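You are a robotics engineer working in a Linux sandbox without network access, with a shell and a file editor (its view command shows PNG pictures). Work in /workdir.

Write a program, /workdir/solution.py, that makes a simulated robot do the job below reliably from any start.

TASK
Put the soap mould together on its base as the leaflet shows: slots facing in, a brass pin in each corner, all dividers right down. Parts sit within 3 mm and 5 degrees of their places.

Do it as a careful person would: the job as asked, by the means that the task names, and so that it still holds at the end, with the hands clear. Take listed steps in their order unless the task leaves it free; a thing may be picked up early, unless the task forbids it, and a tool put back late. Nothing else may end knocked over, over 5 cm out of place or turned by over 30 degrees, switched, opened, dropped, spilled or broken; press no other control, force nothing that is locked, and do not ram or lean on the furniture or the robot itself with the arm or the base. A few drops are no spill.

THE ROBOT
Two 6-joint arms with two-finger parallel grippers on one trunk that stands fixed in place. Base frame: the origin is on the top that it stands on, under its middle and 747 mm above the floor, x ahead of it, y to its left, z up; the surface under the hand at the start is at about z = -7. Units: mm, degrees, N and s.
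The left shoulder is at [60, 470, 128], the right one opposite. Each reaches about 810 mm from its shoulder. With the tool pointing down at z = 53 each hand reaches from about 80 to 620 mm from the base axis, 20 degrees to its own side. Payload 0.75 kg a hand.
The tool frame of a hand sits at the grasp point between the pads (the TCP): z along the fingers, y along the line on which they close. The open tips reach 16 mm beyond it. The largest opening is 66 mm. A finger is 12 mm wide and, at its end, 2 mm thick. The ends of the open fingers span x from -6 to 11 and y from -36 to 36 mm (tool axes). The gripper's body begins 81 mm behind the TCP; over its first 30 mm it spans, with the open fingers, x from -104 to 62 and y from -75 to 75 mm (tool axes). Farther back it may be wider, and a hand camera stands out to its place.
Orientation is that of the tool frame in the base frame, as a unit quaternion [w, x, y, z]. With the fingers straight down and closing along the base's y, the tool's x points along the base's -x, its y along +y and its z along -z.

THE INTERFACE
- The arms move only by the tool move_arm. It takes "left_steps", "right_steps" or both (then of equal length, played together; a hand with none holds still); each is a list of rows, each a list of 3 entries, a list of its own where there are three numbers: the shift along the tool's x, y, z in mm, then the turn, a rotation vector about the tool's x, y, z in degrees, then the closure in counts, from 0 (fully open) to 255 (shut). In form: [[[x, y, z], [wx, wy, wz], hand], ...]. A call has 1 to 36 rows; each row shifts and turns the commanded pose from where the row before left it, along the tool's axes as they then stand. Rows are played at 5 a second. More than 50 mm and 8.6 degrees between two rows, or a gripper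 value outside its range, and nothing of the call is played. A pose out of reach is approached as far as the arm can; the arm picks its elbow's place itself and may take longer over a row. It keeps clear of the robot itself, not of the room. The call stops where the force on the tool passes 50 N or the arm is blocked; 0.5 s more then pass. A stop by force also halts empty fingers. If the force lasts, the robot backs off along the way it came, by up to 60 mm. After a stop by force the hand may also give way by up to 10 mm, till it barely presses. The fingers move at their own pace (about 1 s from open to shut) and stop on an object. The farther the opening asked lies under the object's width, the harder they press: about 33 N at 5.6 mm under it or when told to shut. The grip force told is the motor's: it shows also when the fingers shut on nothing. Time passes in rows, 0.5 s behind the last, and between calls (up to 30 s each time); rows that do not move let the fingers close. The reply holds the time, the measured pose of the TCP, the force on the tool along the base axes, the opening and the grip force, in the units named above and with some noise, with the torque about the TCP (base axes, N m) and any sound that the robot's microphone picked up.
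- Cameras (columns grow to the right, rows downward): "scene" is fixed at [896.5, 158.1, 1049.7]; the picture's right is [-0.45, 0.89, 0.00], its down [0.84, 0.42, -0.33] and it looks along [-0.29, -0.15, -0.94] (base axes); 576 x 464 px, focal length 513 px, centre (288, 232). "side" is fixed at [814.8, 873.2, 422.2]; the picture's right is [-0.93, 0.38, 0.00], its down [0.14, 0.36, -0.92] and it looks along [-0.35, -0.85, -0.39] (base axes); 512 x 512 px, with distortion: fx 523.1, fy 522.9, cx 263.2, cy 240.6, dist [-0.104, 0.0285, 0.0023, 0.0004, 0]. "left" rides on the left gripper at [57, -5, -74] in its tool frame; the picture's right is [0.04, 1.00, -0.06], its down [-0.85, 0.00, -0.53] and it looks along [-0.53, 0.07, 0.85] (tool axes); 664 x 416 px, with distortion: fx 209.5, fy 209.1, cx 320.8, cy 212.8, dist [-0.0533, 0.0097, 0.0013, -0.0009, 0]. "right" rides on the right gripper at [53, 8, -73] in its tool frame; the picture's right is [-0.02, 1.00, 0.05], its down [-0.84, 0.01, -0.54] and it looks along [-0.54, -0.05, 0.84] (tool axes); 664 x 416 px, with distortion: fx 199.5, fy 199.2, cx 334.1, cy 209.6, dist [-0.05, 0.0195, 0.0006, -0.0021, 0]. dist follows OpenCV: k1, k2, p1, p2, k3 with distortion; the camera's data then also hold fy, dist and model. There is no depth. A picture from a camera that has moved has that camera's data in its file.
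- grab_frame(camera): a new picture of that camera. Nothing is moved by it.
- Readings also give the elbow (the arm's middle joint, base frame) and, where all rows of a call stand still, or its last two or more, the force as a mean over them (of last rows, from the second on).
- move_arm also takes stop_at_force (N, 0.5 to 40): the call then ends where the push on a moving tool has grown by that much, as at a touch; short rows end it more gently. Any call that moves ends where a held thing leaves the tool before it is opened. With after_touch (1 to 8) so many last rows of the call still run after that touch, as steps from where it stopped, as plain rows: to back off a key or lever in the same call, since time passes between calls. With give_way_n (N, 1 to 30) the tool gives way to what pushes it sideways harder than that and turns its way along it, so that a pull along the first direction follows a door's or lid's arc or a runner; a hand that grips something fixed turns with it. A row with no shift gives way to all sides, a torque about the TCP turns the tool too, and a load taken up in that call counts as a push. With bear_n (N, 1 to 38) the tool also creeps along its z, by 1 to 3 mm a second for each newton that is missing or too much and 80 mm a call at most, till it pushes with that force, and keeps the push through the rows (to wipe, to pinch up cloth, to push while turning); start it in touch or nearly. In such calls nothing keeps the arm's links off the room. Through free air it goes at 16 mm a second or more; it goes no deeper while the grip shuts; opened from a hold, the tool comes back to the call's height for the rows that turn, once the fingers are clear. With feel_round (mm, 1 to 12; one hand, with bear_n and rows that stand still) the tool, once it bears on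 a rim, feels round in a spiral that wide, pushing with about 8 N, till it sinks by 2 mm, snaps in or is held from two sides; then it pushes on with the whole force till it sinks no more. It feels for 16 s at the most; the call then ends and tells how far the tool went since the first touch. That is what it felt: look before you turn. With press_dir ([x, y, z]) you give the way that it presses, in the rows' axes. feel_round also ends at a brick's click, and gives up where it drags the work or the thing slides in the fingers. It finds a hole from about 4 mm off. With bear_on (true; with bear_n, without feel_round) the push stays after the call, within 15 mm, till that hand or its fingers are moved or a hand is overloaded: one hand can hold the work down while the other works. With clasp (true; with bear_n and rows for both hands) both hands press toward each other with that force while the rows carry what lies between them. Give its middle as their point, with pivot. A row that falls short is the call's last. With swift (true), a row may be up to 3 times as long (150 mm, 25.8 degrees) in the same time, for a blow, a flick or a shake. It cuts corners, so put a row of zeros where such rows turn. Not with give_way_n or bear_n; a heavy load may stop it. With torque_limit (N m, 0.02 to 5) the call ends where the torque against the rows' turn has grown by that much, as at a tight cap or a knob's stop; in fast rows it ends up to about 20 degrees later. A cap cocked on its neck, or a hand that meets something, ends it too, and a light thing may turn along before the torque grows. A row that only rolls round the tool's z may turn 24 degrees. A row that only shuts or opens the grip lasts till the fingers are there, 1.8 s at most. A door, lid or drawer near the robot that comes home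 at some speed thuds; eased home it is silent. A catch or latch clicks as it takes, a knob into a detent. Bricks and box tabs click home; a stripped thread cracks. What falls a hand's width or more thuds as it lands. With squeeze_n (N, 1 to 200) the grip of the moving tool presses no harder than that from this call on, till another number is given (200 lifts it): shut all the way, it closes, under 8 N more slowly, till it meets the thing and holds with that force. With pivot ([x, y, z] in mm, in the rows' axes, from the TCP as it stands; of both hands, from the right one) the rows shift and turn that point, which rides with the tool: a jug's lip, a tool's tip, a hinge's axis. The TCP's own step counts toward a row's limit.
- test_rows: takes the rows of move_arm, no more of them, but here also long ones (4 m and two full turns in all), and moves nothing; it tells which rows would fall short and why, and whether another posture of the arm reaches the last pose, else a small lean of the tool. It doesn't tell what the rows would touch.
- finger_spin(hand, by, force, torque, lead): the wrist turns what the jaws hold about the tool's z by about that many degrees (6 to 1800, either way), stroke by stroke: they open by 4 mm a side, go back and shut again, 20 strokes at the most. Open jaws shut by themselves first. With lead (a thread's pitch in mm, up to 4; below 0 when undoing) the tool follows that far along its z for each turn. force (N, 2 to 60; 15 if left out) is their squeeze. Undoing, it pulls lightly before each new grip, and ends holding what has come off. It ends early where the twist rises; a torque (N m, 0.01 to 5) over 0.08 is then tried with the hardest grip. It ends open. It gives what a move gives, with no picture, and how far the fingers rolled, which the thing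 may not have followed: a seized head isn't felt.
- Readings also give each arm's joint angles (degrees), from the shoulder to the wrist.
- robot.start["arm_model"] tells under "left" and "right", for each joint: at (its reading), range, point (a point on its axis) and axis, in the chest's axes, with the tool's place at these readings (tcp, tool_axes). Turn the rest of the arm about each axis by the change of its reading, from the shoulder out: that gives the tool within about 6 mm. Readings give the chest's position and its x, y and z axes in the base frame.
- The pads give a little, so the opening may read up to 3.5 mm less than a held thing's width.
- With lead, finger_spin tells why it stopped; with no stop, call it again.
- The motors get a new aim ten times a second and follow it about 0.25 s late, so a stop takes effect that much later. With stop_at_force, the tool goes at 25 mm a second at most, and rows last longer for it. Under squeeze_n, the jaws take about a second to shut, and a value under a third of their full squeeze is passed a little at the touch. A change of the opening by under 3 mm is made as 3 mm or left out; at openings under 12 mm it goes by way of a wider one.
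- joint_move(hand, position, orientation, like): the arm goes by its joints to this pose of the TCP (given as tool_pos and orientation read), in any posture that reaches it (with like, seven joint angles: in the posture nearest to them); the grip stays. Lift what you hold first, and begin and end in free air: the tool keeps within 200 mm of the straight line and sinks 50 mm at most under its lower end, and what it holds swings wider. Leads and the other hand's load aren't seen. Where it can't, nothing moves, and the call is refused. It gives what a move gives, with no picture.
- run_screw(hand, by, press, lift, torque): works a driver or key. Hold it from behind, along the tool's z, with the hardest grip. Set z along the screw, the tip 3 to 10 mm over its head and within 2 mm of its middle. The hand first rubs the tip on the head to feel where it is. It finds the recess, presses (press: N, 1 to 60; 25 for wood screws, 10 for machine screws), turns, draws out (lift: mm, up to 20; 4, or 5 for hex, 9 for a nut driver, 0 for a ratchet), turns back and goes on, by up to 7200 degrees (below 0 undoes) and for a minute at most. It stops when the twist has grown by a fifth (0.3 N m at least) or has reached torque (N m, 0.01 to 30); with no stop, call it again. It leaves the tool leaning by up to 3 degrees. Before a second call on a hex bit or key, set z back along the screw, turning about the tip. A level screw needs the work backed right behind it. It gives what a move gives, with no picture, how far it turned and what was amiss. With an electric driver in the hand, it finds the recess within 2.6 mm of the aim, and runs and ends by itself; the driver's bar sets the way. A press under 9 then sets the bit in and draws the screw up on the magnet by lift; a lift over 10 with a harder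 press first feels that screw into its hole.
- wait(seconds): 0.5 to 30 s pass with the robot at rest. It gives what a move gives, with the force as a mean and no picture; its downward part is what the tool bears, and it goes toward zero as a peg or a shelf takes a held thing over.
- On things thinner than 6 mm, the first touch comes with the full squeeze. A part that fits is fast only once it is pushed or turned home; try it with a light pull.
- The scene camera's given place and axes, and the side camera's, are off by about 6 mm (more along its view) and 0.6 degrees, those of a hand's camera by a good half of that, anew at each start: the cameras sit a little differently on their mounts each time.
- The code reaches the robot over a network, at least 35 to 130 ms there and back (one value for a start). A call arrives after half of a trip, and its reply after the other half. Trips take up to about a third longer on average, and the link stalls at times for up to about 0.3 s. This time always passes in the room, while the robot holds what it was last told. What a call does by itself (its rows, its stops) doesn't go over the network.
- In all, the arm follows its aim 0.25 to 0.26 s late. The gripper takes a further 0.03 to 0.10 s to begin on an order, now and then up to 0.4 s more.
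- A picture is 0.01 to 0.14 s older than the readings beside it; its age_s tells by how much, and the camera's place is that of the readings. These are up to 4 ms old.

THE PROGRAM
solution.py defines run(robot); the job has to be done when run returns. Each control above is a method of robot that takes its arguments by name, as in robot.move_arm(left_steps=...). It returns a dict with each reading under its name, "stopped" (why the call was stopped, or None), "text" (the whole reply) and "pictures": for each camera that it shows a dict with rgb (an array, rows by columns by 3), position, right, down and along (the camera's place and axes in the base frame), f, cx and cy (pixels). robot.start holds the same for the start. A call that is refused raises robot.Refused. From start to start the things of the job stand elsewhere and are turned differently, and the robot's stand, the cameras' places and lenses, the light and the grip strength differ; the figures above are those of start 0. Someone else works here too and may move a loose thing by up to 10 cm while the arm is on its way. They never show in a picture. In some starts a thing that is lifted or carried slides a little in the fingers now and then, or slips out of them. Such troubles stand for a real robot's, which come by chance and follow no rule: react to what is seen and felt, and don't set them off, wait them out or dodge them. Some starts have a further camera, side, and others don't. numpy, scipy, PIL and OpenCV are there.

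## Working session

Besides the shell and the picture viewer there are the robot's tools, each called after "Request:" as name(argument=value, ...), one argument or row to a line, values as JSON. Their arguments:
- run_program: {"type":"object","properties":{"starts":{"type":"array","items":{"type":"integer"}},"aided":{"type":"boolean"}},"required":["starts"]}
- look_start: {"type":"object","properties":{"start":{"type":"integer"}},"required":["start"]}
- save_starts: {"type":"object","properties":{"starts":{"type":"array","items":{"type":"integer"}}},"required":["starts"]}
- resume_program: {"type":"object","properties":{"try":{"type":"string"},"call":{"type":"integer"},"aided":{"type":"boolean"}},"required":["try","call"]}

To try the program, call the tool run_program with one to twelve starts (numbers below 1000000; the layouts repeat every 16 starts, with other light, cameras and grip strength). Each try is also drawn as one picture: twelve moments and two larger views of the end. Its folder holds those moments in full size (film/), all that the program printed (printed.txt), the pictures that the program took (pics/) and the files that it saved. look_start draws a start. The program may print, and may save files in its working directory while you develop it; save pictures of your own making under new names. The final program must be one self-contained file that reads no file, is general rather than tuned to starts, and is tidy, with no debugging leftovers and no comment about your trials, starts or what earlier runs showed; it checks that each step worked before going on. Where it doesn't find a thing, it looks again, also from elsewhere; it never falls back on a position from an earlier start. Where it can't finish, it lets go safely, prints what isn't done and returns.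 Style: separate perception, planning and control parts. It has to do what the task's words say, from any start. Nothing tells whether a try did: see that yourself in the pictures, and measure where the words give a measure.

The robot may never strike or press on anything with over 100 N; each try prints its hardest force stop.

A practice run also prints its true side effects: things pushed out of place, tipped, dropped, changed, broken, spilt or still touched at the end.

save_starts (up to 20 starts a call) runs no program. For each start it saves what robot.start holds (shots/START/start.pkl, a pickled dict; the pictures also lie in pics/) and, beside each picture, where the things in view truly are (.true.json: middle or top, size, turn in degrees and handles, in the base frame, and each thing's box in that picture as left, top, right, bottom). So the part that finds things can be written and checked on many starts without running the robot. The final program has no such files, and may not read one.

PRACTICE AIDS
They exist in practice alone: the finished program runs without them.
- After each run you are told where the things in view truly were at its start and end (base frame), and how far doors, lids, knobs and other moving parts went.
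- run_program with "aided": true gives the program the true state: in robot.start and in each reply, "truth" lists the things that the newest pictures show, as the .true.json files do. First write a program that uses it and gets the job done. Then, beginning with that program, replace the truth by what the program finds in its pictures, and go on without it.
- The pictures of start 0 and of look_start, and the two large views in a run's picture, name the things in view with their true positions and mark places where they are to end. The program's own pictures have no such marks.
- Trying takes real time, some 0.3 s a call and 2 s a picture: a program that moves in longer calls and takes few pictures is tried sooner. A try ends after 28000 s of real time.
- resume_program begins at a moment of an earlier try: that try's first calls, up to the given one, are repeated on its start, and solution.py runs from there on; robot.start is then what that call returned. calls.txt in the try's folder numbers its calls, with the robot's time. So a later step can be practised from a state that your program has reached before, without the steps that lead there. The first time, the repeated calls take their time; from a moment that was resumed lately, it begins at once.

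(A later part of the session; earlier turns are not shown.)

```bash
cd /workdir && cat src/c_vision.py src/d_calibration.py
```

```text
# ======================================================================================================
# Perception: fitting the models' edges to pictures
# ======================================================================================================

# Typical colour of each material: on a face that looks up, and on a side.
PALETTE = np.array([[(226, 186, 135), (140, 105, 68)], [(238, 236, 236), (165, 162, 160)],
                    [(78, 104, 136), (44, 58, 76)], [(120, 72, 64), (70, 38, 32)],
                    [(215, 160, 52), (140, 100, 30)], [(42, 32, 26), (42, 32, 26)],
                    [(42, 40, 40), (42, 40, 40)], [(175, 165, 152), (165, 155, 142)],
                    [(185, 155, 110), (185, 155, 110)]], np.float32)


def tone(rgb):
    """Log brightness and two log colour ratios: steps in them do not depend on exposure or cast."""
    log = np.log(np.asarray(rgb, np.float32) + 14)
    return log @ np.array([[1 / 3, 1.8, 0], [1 / 3, -1.8, -1.5], [1 / 3, 0, 1.5]], np.float32)


def likeness(step, expected):
    """How well a tone step across an edge agrees with the expected one, from 0 to 1."""
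    size = np.sqrt((expected ** 2).sum(-1)) + 1e-3
    along = (step * expected).sum(-1) / size
    across = np.maximum((step ** 2).sum(-1) - along ** 2, 0)
    strength = np.clip(along / (0.08 + 0.5 * size), 0, 1)
    return strength ** 2 * np.exp(-across / (2 * (0.06 + 0.42 * np.abs(along)) ** 2))


def lookup(image, pixels):
    if not len(pixels):
        return np.zeros(pixels.shape[:-1] + image.shape[2:], image.dtype)
    flat = np.ascontiguousarray(pixels, np.float32).reshape(len(pixels), -1, 2)
    found = cv2.remap(image, flat, None, cv2.INTER_LINEAR, borderMode=cv2.BORDER_REPLICATE)
    return found.reshape(pixels.shape[:-1] + image.shape[2:])


class Node:
    """Something with a pose, which may ride on another node and may have a shape."""

    def __init__(self, kind, pose, shape=None, parent=None):
        self.kind, self.shape, self.parent = kind, shape, parent
        self.pose = pose

    @property
    def pose(self):
        return self.local if self.parent is None else self.parent.pose @ self.local

    @pose.setter
    def pose(self, pose):
        self.local = pose if self.parent is None else inverse(self.parent.pose) @ pose

    @property
    def centre(self):
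        return self.pose[:3, 3] if self.shape is None else apply(self.pose, self.shape.centre)

    def ride_on(self, parent):
        pose = self.pose
        self.parent = parent
        self.pose = pose

    def follows(self, other):
        return self is other or (self.parent is not None and self.parent.follows(other))


class Freedom:
    """How far a node may be from where it is believed to be: six spreads, in a frame of choice."""

    def __init__(self, node, spread, axes=None):
        self.node, self.spread = node, np.array(spread, float)
        axes = frame(node.pose[:3, :3], node.centre) if axes is None else axes
        self.offset = inverse(node.pose) @ axes
        self.start = node.local
        self.twist = np.zeros(6)

    def set(self, twist):
        self.twist = twist
        self.node.local = self.start @ self.offset @ from_twist(twist) @ inverse(self.offset)

    def motion(self, points):
        """How the points move with each of the six freedoms."""
        axes = self.node.pose @ self.offset
        directions = axes[:3, :3].T
        swing = np.cross(directions[None], (points - axes[:3, 3])[:, None]) * np.pi / 180
        return np.concatenate([np.broadcast_to(directions, swing.shape), swing], 1)


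def camera_pose(picture):
    axes = np.array([picture['right'], picture['down'], picture['along']], float).T
    return frame(Rotation.from_matrix(axes).as_matrix(), picture['position'])


class View:
    """A picture, its lens and the node of its camera."""

    def __init__(self, picture, camera):
        self.camera = camera
        self.rgb = cv2.GaussianBlur(np.asarray(picture['rgb'], np.float32), (0, 0), 0.6)
        self.tone = tone(self.rgb)
        self.size = np.array(self.rgb.shape[1::-1])
        self.focal = np.array([picture['f'], picture.get('fy', picture['f'])])
        self.middle = np.array([picture['cx'], picture['cy']]) - 0.5
        self.lens = np.array(picture.get('dist', np.zeros(5)), float)
        self.blind = np.zeros(self.rgb.shape[:2], np.uint8)

    def distort(self, flat):
        k1, k2, p1, p2, k3 = self.lens
        x, y = flat[..., 0], flat[..., 1]
        r = np.minimum(x * x + y * y, 5.0)
        gain = 1 + r * (k1 + r * (k2 + r * k3))
        return np.stack([x * gain + 2 * p1 * x * y + p2 * (r + 2 * x * x),
                         y * gain + 2 * p2 * x * y + p1 * (r + 2 * y * y)], -1) * self.focal + self.middle

    def project(self, points):
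        local = apply(inverse(self.camera.pose), points)
        flat = np.clip(local[..., :2] / np.maximum(local[..., 2:], 1e-3), -5, 5)
        return self.distort(flat)

    def rays(self, pixels):
        flat = (pixels - self.middle) / self.focal
        for _ in range(8):
            flat = flat + (pixels - self.distort(flat)) / self.focal * 0.8
        return unit(np.c_[flat, np.ones(len(flat))] @ self.camera.pose[:3, :3].T)

    def on_level(self, pixels, height):
        rays = self.rays(np.asarray(pixels, float))
        return self.eye + rays * (height - self.eye[2]) / np.minimum(rays[:, 2:], -1e-3)

    def sees(self, pixels):
        inside = ((pixels > 3) & (pixels < self.size - 4)).all(-1)
        index = np.clip(pixels, 0, self.size - 1).astype(int)
        return inside & (self.blind[index[..., 1], index[..., 0]] == 0)

    @property
    def eye(self):
        return self.camera.pose[:3, 3]

    @cached_property
    def segments(self):
        """The ends of the straight edges in brightness and in blueness."""
        planes = self.rgb.mean(2), np.clip(150 + 90 * self.tone[..., 2], 0, 255)
        found = [cv2.createLineSegmentDetector().detect(plane.astype(np.uint8))[0] for plane in planes]
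        ends = np.vstack([np.zeros((0, 2, 2))] + [f.reshape(-1, 2, 2) for f in found if f is not None])
        return ends[self.sees(ends.mean(1)) & (length(ends[:, 1] - ends[:, 0]) > 12)].reshape(-1, 2)


class HandView(View):
    """A picture from a hand's camera, with the state of the arm that took it."""

    def __init__(self, picture, arm):
        super().__init__(picture, Node('camera', np.eye(4)))
        self.arm, self.reading, self.width = arm, arm.reading, arm.width
        self.place()

    def place(self):
        """Puts the camera where the arm's calibration has it, and masks the fingers."""
        tool = self.arm.linkage.tool(self.reading + self.arm.offsets)
        self.camera.pose = tool @ self.arm.mount
        self.blind[:] = 0
        for solid in whole_fingers(self.width):
            pixels = self.project(apply(tool, solid.corners))
            cv2.fillConvexPoly(self.blind, cv2.convexHull(pixels.round().astype(np.int32)), 1)
        self.blind = cv2.dilate(self.blind, np.ones((7, 7), np.uint8))


def cast(bodies, eye, rays):
    """Depth, body index, material and face normal of what each ray meets first."""
    depth, index = np.full(len(rays), np.inf), np.full(len(rays), -1)
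    material, normal = np.full(len(rays), TABLE), np.tile(UP, (len(rays), 1))
    for k, body in enumerate(bodies):
        pose = body.pose
        hit, t, stuff, face = body.shape.cast(apply(inverse(pose), eye), rays @ pose[:3, :3])
        nearer = t < depth[hit]
        hit = hit[nearer]
        depth[hit], index[hit], material[hit] = t[nearer], k, stuff[nearer]
        normal[hit] = face[nearer] @ pose[:3, :3].T
    return depth, index, material, normal


def palette_in(view, bodies):
    """The materials' tones at this picture's exposure, with the table's taken from the picture."""
    grid = np.mgrid[8:view.size[0]:16, 8:view.size[1]:16].reshape(2, -1).T.astype(float)
    grid = grid[view.sees(grid)]
    _, _, material, normal = cast(bodies, view.eye, view.rays(grid))
    seen = lookup(view.rgb, grid)
    known = np.isin(material, (BLUE, RED, WOOD)) & (normal[:, 2] > 0.6)
    gain = np.median(seen[known].sum(1) / PALETTE[material[known], 0].sum(1)) if known.sum() > 10 else 1.0
    colours = np.minimum(PALETTE * np.clip(gain, 0.6, 1.8), 255)
    ground = view.on_level(grid, 0)
    table = (material == TABLE) & (np.abs(ground[:, 0] - 490) < 190) & (np.abs(ground[:, 1]) < 650)
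    if table.sum() > 10:
        colours[TABLE] = 0.9 * np.median(seen[table], 0)
    return tone(colours)


class Outline:
    """Points on the bodies' visible edges in one view, with the tone step expected across each."""

    def __init__(self, view, bodies, wanted=None, spacing=4.0):
        self.view, self.bodies = view, bodies
        found = [self._sample(view, body, k, spacing) for k, body in enumerate(bodies)
                 if wanted is None or body in wanted]
        points, tangents, owner = (np.concatenate(a) for a in zip(*found))
        sight = points - view.eye
        distance = np.linalg.norm(sight, axis=1)
        side = unit(np.cross(sight, tangents)) * distance[:, None] / view.focal[0]
        rays = unit(np.concatenate([sight + k * side for k in (-1.2, 1.2, -0.1, 0.1)]))
        depth, index, material, normal = (a.reshape((4, len(points)) + a.shape[1:])
                                          for a in cast(bodies, view.eye, rays))
        tones = palette_in(view, bodies)
        lit = np.clip(normal[..., 2:], 0, 1)
        shade = tones[material, 0] * lit + tones[material, 1] * (1 - lit)
        step = shade[1] - shade[0]
        size = np.linalg.norm(step, axis=1)
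        keep = (depth[2:].min(0) > distance - 2.5) & (index[2:] == owner).any(0) & (size > 0.12)
        keep &= ((shade[3] - shade[2]) * step).sum(1) > 0.5 * size ** 2
        self.points, self.side, self.owner, self.step = points, side, owner, step.astype(np.float32)
        self.poses = [body.pose for body in bodies]
        self.restrict(keep)

    @staticmethod
    def _sample(view, body, index, spacing):
        points, tangents, first, second = body.shape.edge_points
        pose = body.pose
        sight = apply(inverse(pose), view.eye) - points
        a, b = (sight * first).sum(1) > 0, (sight * second).sum(1) > 0
        shown = (a ^ b) | (a & ((first * second).sum(1) < 0.85))
        points, tangents = apply(pose, points[shown]), tangents[shown] @ pose[:3, :3].T
        pixels = view.project(points)
        run = length(view.project(points + tangents) - pixels) * view.sees(pixels)
        chosen = np.diff(np.floor(np.cumsum(run) / spacing), prepend=0) > 0
        return points[chosen], tangents[chosen], np.full(chosen.sum(), index)

    def __len__(self):
        return len(self.points)

    def restrict(self, keep):
        self.points, self.side, self.owner, self.step = (
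            a[keep] for a in (self.points, self.side, self.owner, self.step))

    def of(self, body):
        return self.owner == self.bodies.index(body)

    def update(self):
        """Follows the bodies' present poses; gives the points' pixels and the edges' normals there."""
        for k, body in enumerate(self.bodies):
            mine, pose = self.owner == k, body.pose
            self.points[mine] = apply(pose @ inverse(self.poses[k]), self.points[mine])
            self.poses[k] = pose
        pixels = self.view.project(self.points)
        along = np.cross(self.side, unit(self.points - self.view.eye))
        tangent = unit(self.view.project(self.points + along) - pixels)
        return pixels, np.c_[-tangent[:, 1], tangent[:, 0]]

    def flow(self, freedom):
        """Pixels that each point moves for a unit of each of the six freedoms."""
        moved = np.array([body.follows(freedom.node) for body in self.bodies], float)[self.owner]
        moved -= self.view.camera.follows(freedom.node)
        flow, mine = np.zeros((len(self), 6, 2)), moved != 0
        points = self.points[mine][:, None]
        nudged = points + 0.01 * freedom.motion(self.points[mine]) * moved[mine, None, None]
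        flow[mine] = 100 * (self.view.project(nudged) - self.view.project(points))
        return flow

    def candidates(self, reach):
        """For each point, offsets along its normal where the picture has an edge, and their merit."""
        pixels, normals = self.update()
        offsets = np.arange(-reach - 2, reach + 2.1, 0.5)
        line = pixels[:, None] + offsets[:, None] * normals[:, None]
        tangent = (normals[:, ::-1] * [1, -1])[:, None]
        profile = sum(lookup(self.view.rgb, line + k * tangent) for k in (-1, 0, 1)) / 3
        tones = tone(profile)
        merit = likeness(tones[:, 7:-1] - tones[:, 1:-7], self.step[:, None])
        slope = np.linalg.norm(profile[:, 2:] - profile[:, :-2], axis=2)
        before, here, after = slope[:, 2:-4], slope[:, 3:-3], slope[:, 4:-2]
        peak = (here >= before) & (here > after) & (here > 3)
        fine = 0.25 * (before - after) / np.minimum(before - 2 * here + after, -1e-6)
        return offsets[4:-4] + np.where(peak, fine, 0), merit * peak, normals

    def support(self):
        """For each point, how well the picture shows an edge right there."""
        if not len(self):
            return np.zeros(0)
        offsets, merit, _ = self.candidates(2)
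        return (np.minimum(merit * 2.5, 1) * np.exp(-(offsets / 1.5) ** 4)).max(1)


def search(outlines, freedom, reach=24, tries=1500):
    """Coarse search, within `reach` pixels, for the pose of one node that suits the pictures best."""
    rng = np.random.default_rng(0)
    cell, half = max(1.0, reach / 16), min(16, int(reach))
    size = 2 * half + 1
    grid = np.mgrid[-half:half + 1, -half:half + 1].reshape(2, -1).T[:, ::-1] * cell
    patches, flows = [], []
    for outline in outlines:
        pixels, normals = outline.update()
        flow = outline.flow(freedom)
        mine = rng.permutation(np.flatnonzero(flow.any((1, 2))))[:360 // len(outlines)]
        if len(mine):
            spots, probe = pixels[mine, None] + grid, normals[mine, None] * (0.5 + cell * 0.7)
            step = lookup(outline.view.tone, spots + probe) - lookup(outline.view.tone, spots - probe)
            patches.append(likeness(step, outline.step[mine, None]).reshape(-1, size, size))
            flows.append(flow[mine] / cell)
    if not patches:
        return
    patches, flow = np.concatenate(patches), np.concatenate(flows).astype(np.float32)
    patches[:, [0, -1]] = patches[:, :, [0, -1]] = 0
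    first = np.arange(len(flow)) * size * size
    trials = rng.normal(size=(tries, 6)) * freedom.spread
    for blur, shrink in ((2.5, 0.35), (1.6, 0.18), (1.0, 0.1), (0.6, 0.05), (0.5, 0.0)):
        trials[0] = freedom.twist
        smooth = cv2.GaussianBlur(patches.reshape(-1, size), (0, 0), blur).ravel() * (0.6 + blur * 0.7)
        moves = np.tensordot((trials - freedom.twist).astype(np.float32), flow, (1, 1))
        cells = np.clip(moves + half + 0.5, 0, size - 1).astype(np.int32)
        score = smooth[first + cells[..., 1] * size + cells[..., 0]].mean(1)
        score -= 0.003 * ((trials / freedom.spread) ** 2).sum(1)
        best = trials[np.argsort(-score)[:20]]
        jitter = rng.normal(size=(400, 6)) * np.where(rng.random((400, 6)) < 0.1, 1.0, shrink)
        trials = np.vstack([best[:1], best, np.repeat(best, 20, 0) + jitter * freedom.spread])
    freedom.set(best[0])


def refine(outlines, freedoms, widths=(2.5, 1.8, 1.2, 0.9, 0.7)):
    """Robust least squares on the edges; gives the covariance that remains."""
    spread = np.concatenate([f.spread for f in freedoms])
    information = np.diag(spread ** -2)
    for width in widths:
        twist = np.concatenate([f.twist for f in freedoms])
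        rows = []
        for outline in filter(len, outlines):
            offsets, merit, normals = outline.candidates(np.ceil(2.5 * width))
            slopes = np.hstack([np.einsum('nkc,nc->nk', outline.flow(f), normals) for f in freedoms])
            contrast = np.clip(np.linalg.norm(outline.step, axis=1) / 0.8, 0.2, 1)
            rows.append((offsets, merit, slopes, contrast))
        if not rows:
            break
        offsets, merit, slopes, contrast = (np.concatenate(a) for a in zip(*rows))
        change = np.zeros(len(spread))
        for _ in range(4):
            vote = merit * np.exp(-0.5 * ((offsets - (slopes @ change)[:, None]) / width) ** 2)
            pick = np.arange(len(vote)), vote.argmax(1)
            weight = contrast * vote[pick] / (vote[pick] + 0.15) / (1 + width ** 2)
            information = (slopes.T * weight) @ slopes + np.diag(spread ** -2)
            change = np.linalg.solve(information, slopes.T @ (weight * offsets[pick]) - twist / spread ** 2)
        for freedom, value in zip(freedoms, (twist + change).reshape(-1, 6)):
            freedom.set(value)
    return np.linalg.inv(information)


# ======================================================================================================
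# Perception: calibrating the arms and the cameras on the things themselves
# ======================================================================================================

JOINT_SPREAD = np.array([1.2, 1.2, 1.2, 2.5, 1.5, 2.5])
MOUNT_SPREAD = np.array([2.5, 2.5, 3.5, 0.25, 0.25, 0.25])
FIXED_CAMERA_SPREAD = np.array([5.0, 5.0, 9.0, 0.5, 0.5, 0.5])


def whitening(covariance, floor):
    return np.linalg.cholesky(np.linalg.inv(covariance + np.diag(np.repeat(floor, 3) ** 2))).T


def mount_from_fingers(arm, views):
    """Where the hand's camera sits, going by the fingertips in its pictures, and how sure that is."""
    camera = Node('camera', arm.given_mount)
    freedom = Freedom(camera, MOUNT_SPREAD)
    bare = [copy.copy(view) for view in views]
    for view in bare:
        view.camera, view.blind = camera, np.zeros_like(view.blind)
    hands = [Node('fingers', np.eye(4), fingertip_shape(view.width)) for view in bare]
    for widths in ((8, 6, 4), (3, 2, 1.5, 1)):
        outlines = [Outline(view, [hand], spacing=3) for view, hand in zip(bare, hands)]
        for outline in outlines:
            outline.restrict(outline.points[:, 2] > -25)
        covariance = refine(outlines, [freedom], widths)
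    return freedom.twist, whitening(covariance, (0.4, 0.1))


def sightings(view, world, doubt):
    """The poses of the base and the boards as one camera sees them, each with its weight."""
    bodies = world.bodies
    camera = Freedom(view.camera, np.repeat(doubt, 3))
    search([Outline(view, bodies)], camera, reach=min(36, 10 + 10 * doubt[1]))
    refine([Outline(view, bodies)], [camera], (3, 2, 1.5))
    outline = Outline(view, bodies, spacing=3)
    shown = [body for body in world.stands if outline.of(body).sum() > 50]
    freedoms = [Freedom(body, np.repeat((8, 3), 3), body.pose) for body in shown]
    found = []
    if shown:
        covariance = refine([outline], freedoms)
        support = outline.support()
        for k, (body, freedom) in enumerate(zip(shown, freedoms)):
            if support[outline.of(body)].mean() > 0.4:
                block = covariance[6 * k:6 * k + 6, 6 * k:6 * k + 6]
                found.append((view, body, inverse(view.camera.pose) @ body.pose, whitening(4 * block, (0.4, 0.1))))
            freedom.set(np.zeros(6))
    return found


class Calibration:
    """The joints' offsets, the cameras' true places, the table's height and the size of the parts."""

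    def __init__(self, world, arms, fixed_views, hand_views):
        self.world, self.arms, self.fixed_views, self.hand_views = world, arms, fixed_views, hand_views
        self.given = np.array([arm.given_mount for arm in arms] + [view.camera.pose for view in fixed_views])
        priors = [mount_from_fingers(arm, [view for view in hand_views if view.arm is arm]) for arm in arms]
        priors += [(np.zeros(6), np.diag(1 / FIXED_CAMERA_SPREAD))] * len(fixed_views)
        self.expected, self.trust = (np.array(a) for a in zip(*priors))
        places = [(*body.pose[:2, 3], heading(body.pose)) for body in world.stands]
        self.values = np.r_[np.zeros(12), self.expected.ravel(), np.ravel(places), world.table, 100 * world.scale]

    def unpack(self, values):
        offsets, cameras, places, (table, percent) = np.split(values, [12, 12 + self.expected.size, -2])
        x, y, yaw = places.reshape(-1, 3).T
        tops = table + np.array([THICKNESS[body.kind] for body in self.world.stands]) * percent / 100
        return offsets.reshape(2, 6), cameras.reshape(-1, 6), shift(x, y, tops) @ turn('z', yaw), table, percent / 100

    def adopt(self):
        offsets, twists, poses, self.world.table, scale = self.unpack(self.values)
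        cameras = self.given @ from_twist(twists)
        self.world.resize(scale)
        for body, pose in zip(self.world.stands, poses):
            body.pose = pose
        for arm, offset, mount in zip(self.arms, offsets, cameras):
            arm.calibrate(offset, mount)
        for view, pose in zip(self.fixed_views, cameras[2:]):
            view.camera.pose = pose
        for view in self.hand_views:
            view.place()

    def solve(self, found):
        """Fits all values to the sightings; gives each sighting's misfit."""
        views, bodies, seen, weights = zip(*found)
        seen, weights = np.array(seen), np.array(weights)
        body_of = [self.world.stands.index(body) for body in bodies]
        camera_of = np.array([(self.arms + self.fixed_views).index(getattr(view, 'arm', view)) for view in views])
        readings = np.array([getattr(view, 'reading', np.zeros(6)) for view in views])

        def residuals(values):
            offsets, twists, poses, _, scale = self.unpack(values)
            cameras = (self.given @ from_twist(twists))[camera_of]
            for k, arm in enumerate(self.arms):
                mine = camera_of == k
                cameras[mine] = arm.linkage.tool(readings[mine] + offsets[k]) @ cameras[mine]
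            measured = cameras @ frame(seen[:, :3, :3], seen[:, :3, 3] * scale / self.world.scale)
            misfit = np.einsum('nij,nj->ni', weights, to_twist(inverse(measured) @ poses[body_of]))
            size = (misfit ** 2).sum(1, keepdims=True) / 16 + 1e-9
            return np.vstack([misfit * np.sqrt(np.log1p(size) / size), offsets / JOINT_SPREAD,
                              np.einsum('nij,nj->ni', self.trust, twists - self.expected)]).ravel()

        result = least_squares(residuals, self.values, x_scale='jac', ftol=1e-4, max_nfev=40)
        self.values = result.x
        return length(result.fun.reshape(-1, 6)[:len(found)])

    def run(self):
        """Calibrates; tells whether enough pictures of each hand agree with the outcome."""
        self.adopt()
        for doubt in ((10, 3), (4, 1), (1.5, 0.4)):
            found = [s for view in self.fixed_views for s in sightings(view, self.world, (2, 0.2))]
            found += [s for view in self.hand_views for s in sightings(view, self.world, doubt)]
            if not found:
                return False
            misfit = self.solve(found)
            self.adopt()
        agreeing = {sighting[0] for sighting, size in zip(found, misfit) if size < 5}
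        return all(sum(view.arm is arm and view in agreeing for view in self.hand_views) >= 5 for arm in self.arms)
```

```bash
cd /workdir && cat src/e_finding.py src/f_world.py src/g_planning.py
```

```text
# ======================================================================================================
# Perception: finding things of unknown place
# ======================================================================================================

WORKSPACE = np.array([(60.0, -760.0), (860.0, 760.0)])
TONE_SPREAD = {WOOD: (0.35, 0.25, 0.35), WHITE: (0.35, 0.22, 0.22), BLUE: (0.55, 0.35, 0.3), PAPER: (0.35, 0.2, 0.17)}


@dataclass
class Posture:
    """How a kind of thing may rest: its poses over a level spot, and the plain face that then shows."""

    kind: str
    poses: np.ndarray
    face: np.ndarray
    material: int

    def probes(self):
        """Pairs of points just inside and outside the face's edges."""
        inside, outside = [], []
        for a, b, c in zip(self.face, np.roll(self.face, -1, 0), np.roll(self.face, -2, 0)):
            count = int(np.clip(length(b - a) / 14, 2, 12))
            points = a + np.outer(np.arange(count) + 0.5, b - a) / count
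            inside.append(points + unit(c - b) * min(4, length(c - b) / 2))
            outside.append(points - unit(c - b) * 4)
        return np.vstack(inside + outside)


def postures(kind, scale):
    """The usual posture of a kind first, then the one it falls into."""
    def rectangle(x, y, z):
        return np.array([(-x, -y, z), (x, -y, z), (x, y, z), (-x, y, z)]) * scale

    both_ways = turn('z', [0, 180])
    if kind == LEAFLET:
        sheet = apply(turn('x', LEAFLET_SLOPE), [(-210, 0, 0), (210, 0, 0), (210, 297, 0), (-210, 297, 0)])
        return [Posture(kind, both_ways[:1], sheet, PAPER)]
    if kind in THICKNESS:
        x, y, z, material = {BASE: (112.5, 65.5, LINER_TOP, WHITE), WALL_BOARD: (135, 115, 0, BLUE),
                             PIN_BOARD: (125, 95, 0, BLUE)}[kind]
        poses = shift(z=THICKNESS[kind] * scale) @ both_ways[:1 + (kind == PIN_BOARD)]
        return [Posture(kind, poses, rectangle(x, y, z + THICKNESS[kind]), material)]
    x, y, z = SLABS[kind]
    material = WOOD if kind in WALLS else WHITE
    flat = shift(z=y * scale) @ both_ways[:, None] @ turn('x', [90, -90]) @ shift(z=-z / 2 * scale)
    return [Posture(kind, both_ways[:1 + (kind in WALLS)], rectangle(x, y, z), material),
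            Posture(kind, flat[:, :1 + (kind in WALLS)].reshape(-1, 4, 4), rectangle(x, z / 2, 2 * y), material)]


def face_merit(views, posture, spots):
    """For each spot, how much the pictures look like the face's colour within an edge all round."""
    points = apply(spots, posture.probes())
    total, seen = np.zeros((2, len(spots), points.shape[1] // 2))
    for view in views:
        pixels = view.project(points)
        inside, outside = np.split(lookup(view.tone, pixels), 2, 1)
        visible = np.logical_and(*np.split(view.sees(pixels), 2, 1))
        unlike = (((inside - tone(PALETTE[posture.material, 0])) / TONE_SPREAD[posture.material]) ** 2).sum(-1)
        total += visible * np.exp(-(unlike / 4) ** 2) * np.minimum(length(inside - outside) / 0.3, 1) ** 2
        seen += visible
    return total.sum(1) / np.maximum(seen, 0.4).sum(1)


def face_spots(views, posture, level, count):
    """The likeliest spots for a face, grown from the straight edges in the pictures."""
    rng = np.random.default_rng(0)
    ends = np.vstack([view.on_level(view.segments, level + posture.face[0, 2]) for view in views]).reshape(-1, 2, 3)
    ends = ends[((ends[..., :2] > WORKSPACE[0]) & (ends[..., :2] < WORKSPACE[1])).all((1, 2))]
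    ends = ends[np.argsort(-length(ends[:, 1] - ends[:, 0]))[:600]]
    ends = np.vstack([ends, ends[:, ::-1]])
    x, y, _ = (ends[:, 1] - ends[:, 0]).T
    spots = []
    for k in range(1 if posture.kind == LEAFLET or posture.kind in SLABS else 2):
        for share in (0, 0.5, 1):
            anchor = posture.face[k] + share * (posture.face[k + 1] - posture.face[k])
            spots.append(move(ends[:, 0] + share * (ends[:, 1] - ends[:, 0]))
                         @ turn('z', np.degrees(np.arctan2(y, x)) - 90 * k) @ move(-anchor))
    spots = np.concatenate(spots)
    if not len(spots):
        return []
    spots = spots[distinct(spots, face_merit(views, posture, spots), 5 * count + 10, 8)]
    for spread in ((30, 2, 1.5), (12, 3, 1.5), (5, 1.2, 0.8), (2, 0.6, 0.4)):
        x, y, yaw = (rng.normal(size=(50, 3)) * spread * (rng.random((50, 3)) < 0.6) * (np.arange(50) > 0)[:, None]).T
        trials = spots[:, None] @ shift(x, y) @ turn('z', yaw)
        merit = face_merit(views, posture, trials.reshape(-1, 4, 4)).reshape(len(spots), -1)
        spots = trials[np.arange(len(spots)), merit.argmax(1)]
    return [(merit[k].max(), spots[k]) for k in distinct(spots, merit.max(1), count, 12)]


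def distinct(spots, merit, count, gap):
    """The indices of the best spots that do not lie on one another."""
    merit, chosen = merit.copy(), []
    while len(chosen) < count and merit.max() >= 0:
        chosen.append(merit.argmax())
        relative = inverse(spots[chosen[-1]]) @ spots
        near = (np.abs(relative[:, :2, 3]) < (4 * gap, gap)).all(1)
        merit[near & (np.abs(wrap(heading(relative), 180)) < gap)] = -1
    return chosen


def yellowness(view, points):
    """How yellow a picture is at these points, and whether it shows them."""
    pixels = view.project(points)
    return -lookup(view.tone, pixels)[..., 2], view.sees(pixels)


def pin_poses(views, world, count):
    """The likeliest poses for pins: a yellow blob in all pictures, with a yellow streak from it."""
    grid = np.stack(np.meshgrid(*(np.arange(a, b, 4.0) for a, b in WORKSPACE.T), [0.0], indexing='ij'), -1)[:, :, 0]
    levels = world.table + world.scale * np.array([9, 21, 33, 45, 57, 69, 78, 87])
    total, seen = np.zeros((2, len(levels)) + grid.shape[:2], np.float32)
    for view, (k, level) in itertools.product(views, enumerate(levels)):
        yellow, visible = yellowness(view, grid + level * UP)
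        core = cv2.morphologyEx(yellow, cv2.MORPH_OPEN, np.ones((3, 3)))
        blob = cv2.blur(cv2.morphologyEx(core, cv2.MORPH_TOPHAT, np.ones((9, 9))), (3, 3))
        weight = visible * np.minimum(1, (1.6 * view.focal[0] / length(grid - view.eye)) ** 2)
        total[k] += weight * np.tanh(blob / 0.5)
        seen[k] += weight
    merit, poses = total / (seen + 0.25), []
    for _ in range(count):
        k, i, j = np.unravel_index(merit.argmax(), merit.shape)
        merit[max(k - 2, 0):k + 3, max(i - 4, 0):i + 5, max(j - 4, 0):j + 5] = 0
        poses.append(pin_near(views, world, grid[i, j] + levels[k] * UP))
    return poses


def pin_near(views, world, head):
    """The merit and pose of the pin that suits the pictures best with its head near a point."""
    rng = np.random.default_rng(0)
    heads, axes = np.tile(head, (600, 1)), unit(rng.normal(size=(600, 3)))
    behind = np.array([-3, 0, 3, 14, 22, 30, 38, 46, 56]) * world.scale
    beside = np.where(behind < 5, 13.5, 6.5)[:, None] * world.scale
    for spread in (4.0, 3.0, 2.0, 1.0, 0.5):
        line = heads[:, None] - behind[:, None] * axes[:, None]
        total, seen = np.zeros((2, len(heads)))
        for view in views:
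            side = unit(np.cross(axes, heads - view.eye))[:, None] * beside
            yellow, visible = yellowness(view, np.stack([line + k * side for k in (-1, -0.2, 0.2, 1)], 1))
            weight = visible.all(1) * min(1, (1.6 * view.focal[0] / length(head - view.eye)) ** 2)
            ridge = yellow[:, 1:3].mean(1) - yellow[:, ::3].max(1)
            total += (weight * np.tanh(np.maximum(ridge, 0) / 0.4)).mean(1)
            seen += weight.mean(1)
        merit = total / (seen + 0.25) * (line[:, -1, 2] > world.table - 2)
        best = np.repeat(np.argsort(-merit)[:15], 20)
        jitter = rng.normal(size=(2, 300, 3)) * spread * (np.arange(300) > 0)[:, None]
        heads, axes = heads[best] + jitter[0], unit(axes[best] + jitter[1] / 35)
    return merit.max(), move(heads[0]) @ align(UP, axes[0]) @ shift(z=-HEAD_MIDDLE * world.scale)


def best_views(views, body, count):
    """The views that show a body largest."""
    corners = apply(body.pose, body.shape.corners)
    sizes = [view.sees(view.project(corners)).mean() * view.focal[0] / length(body.centre - view.eye)
             for view in views]
    return [views[k] for k in np.argsort(sizes)[::-1][:count] if sizes[k] > 0.05]


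def evidence(outlines, body):
    """How well the pictures bear out a body's edges, from 0 to 1; its weakest stretch counts extra."""
    support = np.concatenate([o.support()[o.of(body)] for o in outlines] + [[]])
    if len(support) < 8:
        return 0.0
    local = apply(inverse(body.pose), np.vstack([o.points[o.of(body)] for o in outlines]))
    stretches = np.array_split(support[np.argsort(local[:, 2 if body.kind == PIN else 0])], 5)
    return 0.6 * support.mean() + 0.4 * min(stretch.mean() for stretch in stretches)


def examine(views, bodies, body):
    """Fits a newly found body to the pictures and gives the evidence for it."""
    views, bodies = best_views(views, body, 4), bodies + [body]
    tilt = 0.1 if body.kind in THICKNESS else 5
    freedom = Freedom(body, (4, 4, 1.5, tilt, tilt if body.kind == PIN else tilt / 5, 2))
    for widths in ((3, 2), (1.5, 1.0, 0.8)):
        outlines = [Outline(view, bodies, [body], spacing=2.5) for view in views]
        refine(outlines, [freedom], widths)
    return evidence(outlines, body)


def intrudes(body, bodies):
    """Whether a body lies where another one is known to be."""
    points = apply(body.pose, body.shape.edge_points[0][::10])
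    for other in bodies:
        gaps = other.shape.distance(apply(inverse(other.pose), points))
        same_sort = (other.kind in THICKNESS) == (body.kind in THICKNESS)
        if np.mean(gaps < (2.5 if same_sort else -3)) > 0.3:
            return True
    return False


def find(kind, count, views, world, fallen=False):
    """Up to so many further things of a kind, which are added to the world."""
    if kind == PIN:
        guesses = [(merit, [pose]) for merit, pose in pin_poses(views, world, 14)]
    else:
        posture = postures(kind, world.scale)[fallen]
        levels = [0] if kind in THICKNESS else [0, THICKNESS[PIN_BOARD], THICKNESS[BASE] + LINER_TOP]
        guesses = [(merit, spot @ posture.poses) for level in levels
                   for merit, spot in face_spots(views, posture, world.table + level * world.scale, 8)]
    found, failures = [], 0
    for merit, poses in sorted(guesses, key=lambda guess: -guess[0]):
        if len(found) == count or failures > 5 or merit < 0.15:
            break
        rivals = [Node(kind, pose, world.shapes[kind]) for pose in poses]
        if not intrudes(rivals[0], world.bodies):
            scores = [examine(views, world.bodies, rival) for rival in rivals]
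            body = rivals[int(np.argmax(scores))]
            if max(scores) > 0.35 and not intrudes(body, world.bodies):
                found.append(world.add(kind, body.pose))
            else:
                failures += 1
    return found

# ======================================================================================================
# Perception: what is where
# ======================================================================================================


class World:
    """All that is known about the things on the table."""

    def __init__(self):
        self.table, self.scale, self.shapes = 0.0, 1.0, make_shapes(1.0)
        self.bodies = []

    def add(self, kind, pose):
        self.bodies.append(Node(kind, pose, self.shapes[kind]))
        return self.bodies[-1]

    def of_kind(self, *kinds):
        return [body for body in self.bodies if body.kind in kinds]

    @property
    def base(self):
        return self.of_kind(BASE)[0]

    @property
    def stands(self):
        return self.of_kind(BASE, WALL_BOARD, PIN_BOARD)

    def resize(self, scale):
        self.shapes = make_shapes(scale)
        for body in self.bodies:
            body.shape = self.shapes[body.kind]
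            if body.parent is not None:
                body.local = frame(body.local[:3, :3], body.local[:3, 3] * scale / self.scale)
        self.scale = scale

# ======================================================================================================
# Planning
# ======================================================================================================

JOINT_RANGE = np.array([(-150, 150), (-90, 64), (33, 165), (-165, 165), (13, 120), (-168, 168)])
LIFT = 66.0


def strain(joints):
    """Zero for an easy posture, rising toward the joints' limits and infinite beyond them."""
    room = np.minimum(joints - JOINT_RANGE[:, 0], JOINT_RANGE[:, 1] - joints)
    return np.where((room < 0).any(-1), np.inf, (np.clip(1 - room / 12, 0, 1) ** 2).sum(-1))


def reach(arm, tools, lift=LIFT):
    """The strain of working at these tool poses and of rising straight from them."""
    low, high = arm.linkage.joints(tools), arm.linkage.joints(shift(z=lift) @ tools)
    return np.where(np.abs(high - low).max(-1) < 50, (strain(low) + strain(high)) / 2, np.inf)


@cache
def hand_points(width):
    """Points on a hand: dense ones on the fingers, sparse ones on the rest."""
    fingers = whole_fingers(width)
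    fine, coarse = skin(fingers, 3.0), skin(fingers, 7.0)
    return np.vstack([fine[fine[:, 2] > -14], coarse[coarse[:, 2] <= -14]]), skin(palm_solids(), 16.0)


def arm_points(arm, joints):
    """Points under and beside the forearm and the upper arm."""
    places = np.stack([f[..., :3, 3] for f in arm.linkage.frames(joints)[1:4]], -2)
    line = np.concatenate(np.linspace(places[..., :2, :], places[..., 1:, :], 12)[3:], -2)
    return np.concatenate([line + (x, y, -35) for x, y in ((0, 0), (35, 0), (-35, 0), (0, 35), (0, -35))], -2)


class Terrain:
    """How high the obstacles reach over each square millimetre of the table."""

    CORNER, SIZE = np.array([-50, -800]), np.array([950, 1600])

    def __init__(self, table, bodies):
        self.table = table
        self.maps = {0: np.full(self.SIZE[::-1], table, np.float32)}
        solids = [apply(body.pose, corners) for body in bodies for corners in body.shape.solids]
        for corners in sorted(solids, key=lambda c: c[:, 2].max()):
            outline = cv2.convexHull(((corners[:, :2] - self.CORNER) * 16).astype(np.int32))
            cv2.fillConvexPoly(self.maps[0], outline, float(corners[:, 2].max()), shift=4)

    def headroom(self, points, margin):
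        """The least height of each set of points over the obstacles within a margin of them."""
        if margin not in self.maps:
            disc = cv2.getStructuringElement(cv2.MORPH_ELLIPSE, (2 * margin + 1, 2 * margin + 1))
            self.maps[margin] = cv2.dilate(self.maps[0], disc)
        cells = np.clip(points[..., :2] - self.CORNER + 0.5, 0, self.SIZE - 1).astype(int)
        return (points[..., 2] - self.maps[margin][cells[..., 1], cells[..., 0]]).min(-1)

    def crowding(self, tools, width):
        """Zero where a hand has room to come down to a pose, more where it is tight, infinite where not."""
        fingers, palm = (apply(tools, points) for points in hand_points(round(width)))
        blocked = (self.headroom(fingers, 1) < 0) | (self.headroom(palm, 7) < 4)
        tight = 0.8 * (self.headroom(fingers, 4) < 0) + 0.5 * (self.headroom(palm, 15) < 12)
        return np.where(blocked, np.inf, tight)


def surroundings(world, *ignored):
    return Terrain(world.table, [body for body in world.bodies if body not in ignored])


def swept_points(arm, joints):
    """Points on the arm, its hand and what it holds."""
    points = [p[::3] for p in hand_points(FULL_OPENING)] + [hand_points(0)[0][::9]]
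    if arm.load is not None:
        points.append(apply(arm.load.local, arm.load.shape.edge_points[0][::8]))
    return np.concatenate([apply(arm.linkage.tool(joints), np.vstack(points)), arm_points(arm, joints)], -2)


def raised(arm, joints, level):
    """The posture with hand and load above a level, drawn in as far as the arm's length requires."""
    tool = shift(z=max(0, level - swept_points(arm, joints)[:, 2].min())) @ arm.linkage.tool(joints)
    wrist = arm.linkage.wrist(tool)
    excess = max(0, length(wrist[:2]) - np.sqrt(max(595 ** 2 - wrist[2] ** 2, 0)))
    found = arm.linkage.joints(shift(*(-excess * unit(wrist[:2]))) @ tool)
    return np.clip(joints + np.clip(wrap(found - joints), -50, 50), *JOINT_RANGE.T)


def route(arm, goal, terrain):
    """Postures that lead over all obstacles to a tool pose."""
    start, end = arm.joints, arm.linkage.joints(goal)
    best, most = None, -np.inf
    for level in (0, 120, 160, 200, 250, 310):
        a, b = (raised(arm, joints, terrain.table + level) for joints in (start, end))
        shares = np.linspace(0, 1, 40)
        room = terrain.headroom(swept_points(arm, a + np.outer(shares, b - a)), 15).min()
        if room > most + 3:
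            best, most = [a, b, end], room
        if room > min(25, 5 + np.abs(end - start).max()):
            break
    return best


def parked(arm):
    return move(arm.linkage.shoulder) @ turn('z', 35 * arm.outward) @ shift(260, 0, 70) @ POINTING_DOWN


def viewpoints(arm, target, distance, terrain, slants=(0, 15, 30, 42)):
    """Tool poses, well clear of everything, whose camera sees a target above the fingertips."""
    slant, bearing, roll = combinations(slants, np.arange(0, 360, 30), np.arange(0, 360, 30))
    cameras = (move(target) @ turn('z', bearing) @ turn('y', slant) @ shift(z=distance) @ turn('z', roll)
               @ POINTING_DOWN @ turn('x', -22))
    tools = cameras @ inverse(arm.mount)
    joints = arm.linkage.joints(tools)
    easy = strain(joints) < 0.6
    tools, joints = tools[easy], joints[easy]
    return tools[terrain.headroom(swept_points(arm, joints), 30) > 30]


def varied(arm, tools, count):
    """So many of these poses, with postures as unlike as can be, in a short tour."""
    postures = arm.linkage.joints(tools) * (2, 2, 1.5, 1, 1.5, 0.5)
    chosen = [int(length(postures - np.median(postures, 0)).argmin())] if len(tools) else []
    while len(chosen) < min(count, len(tools)):
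        chosen.append(int(length(postures[:, None] - postures[chosen]).min(1).argmax()))
    return list(tools[sorted(chosen, key=lambda k: postures[k, 5] * np.sign(1e-3 - arm.joints[5]))])


PAD = np.array([3.4, 0.0, 8.5])


def pinch(x, z, lean, flip):
    """The tool's pose in a part's frame, with the pads on its two faces at x and z."""
    return shift(x, 0, z) @ turn('y', lean) @ turn('z', flip) @ POINTING_DOWN @ move(-PAD)
```

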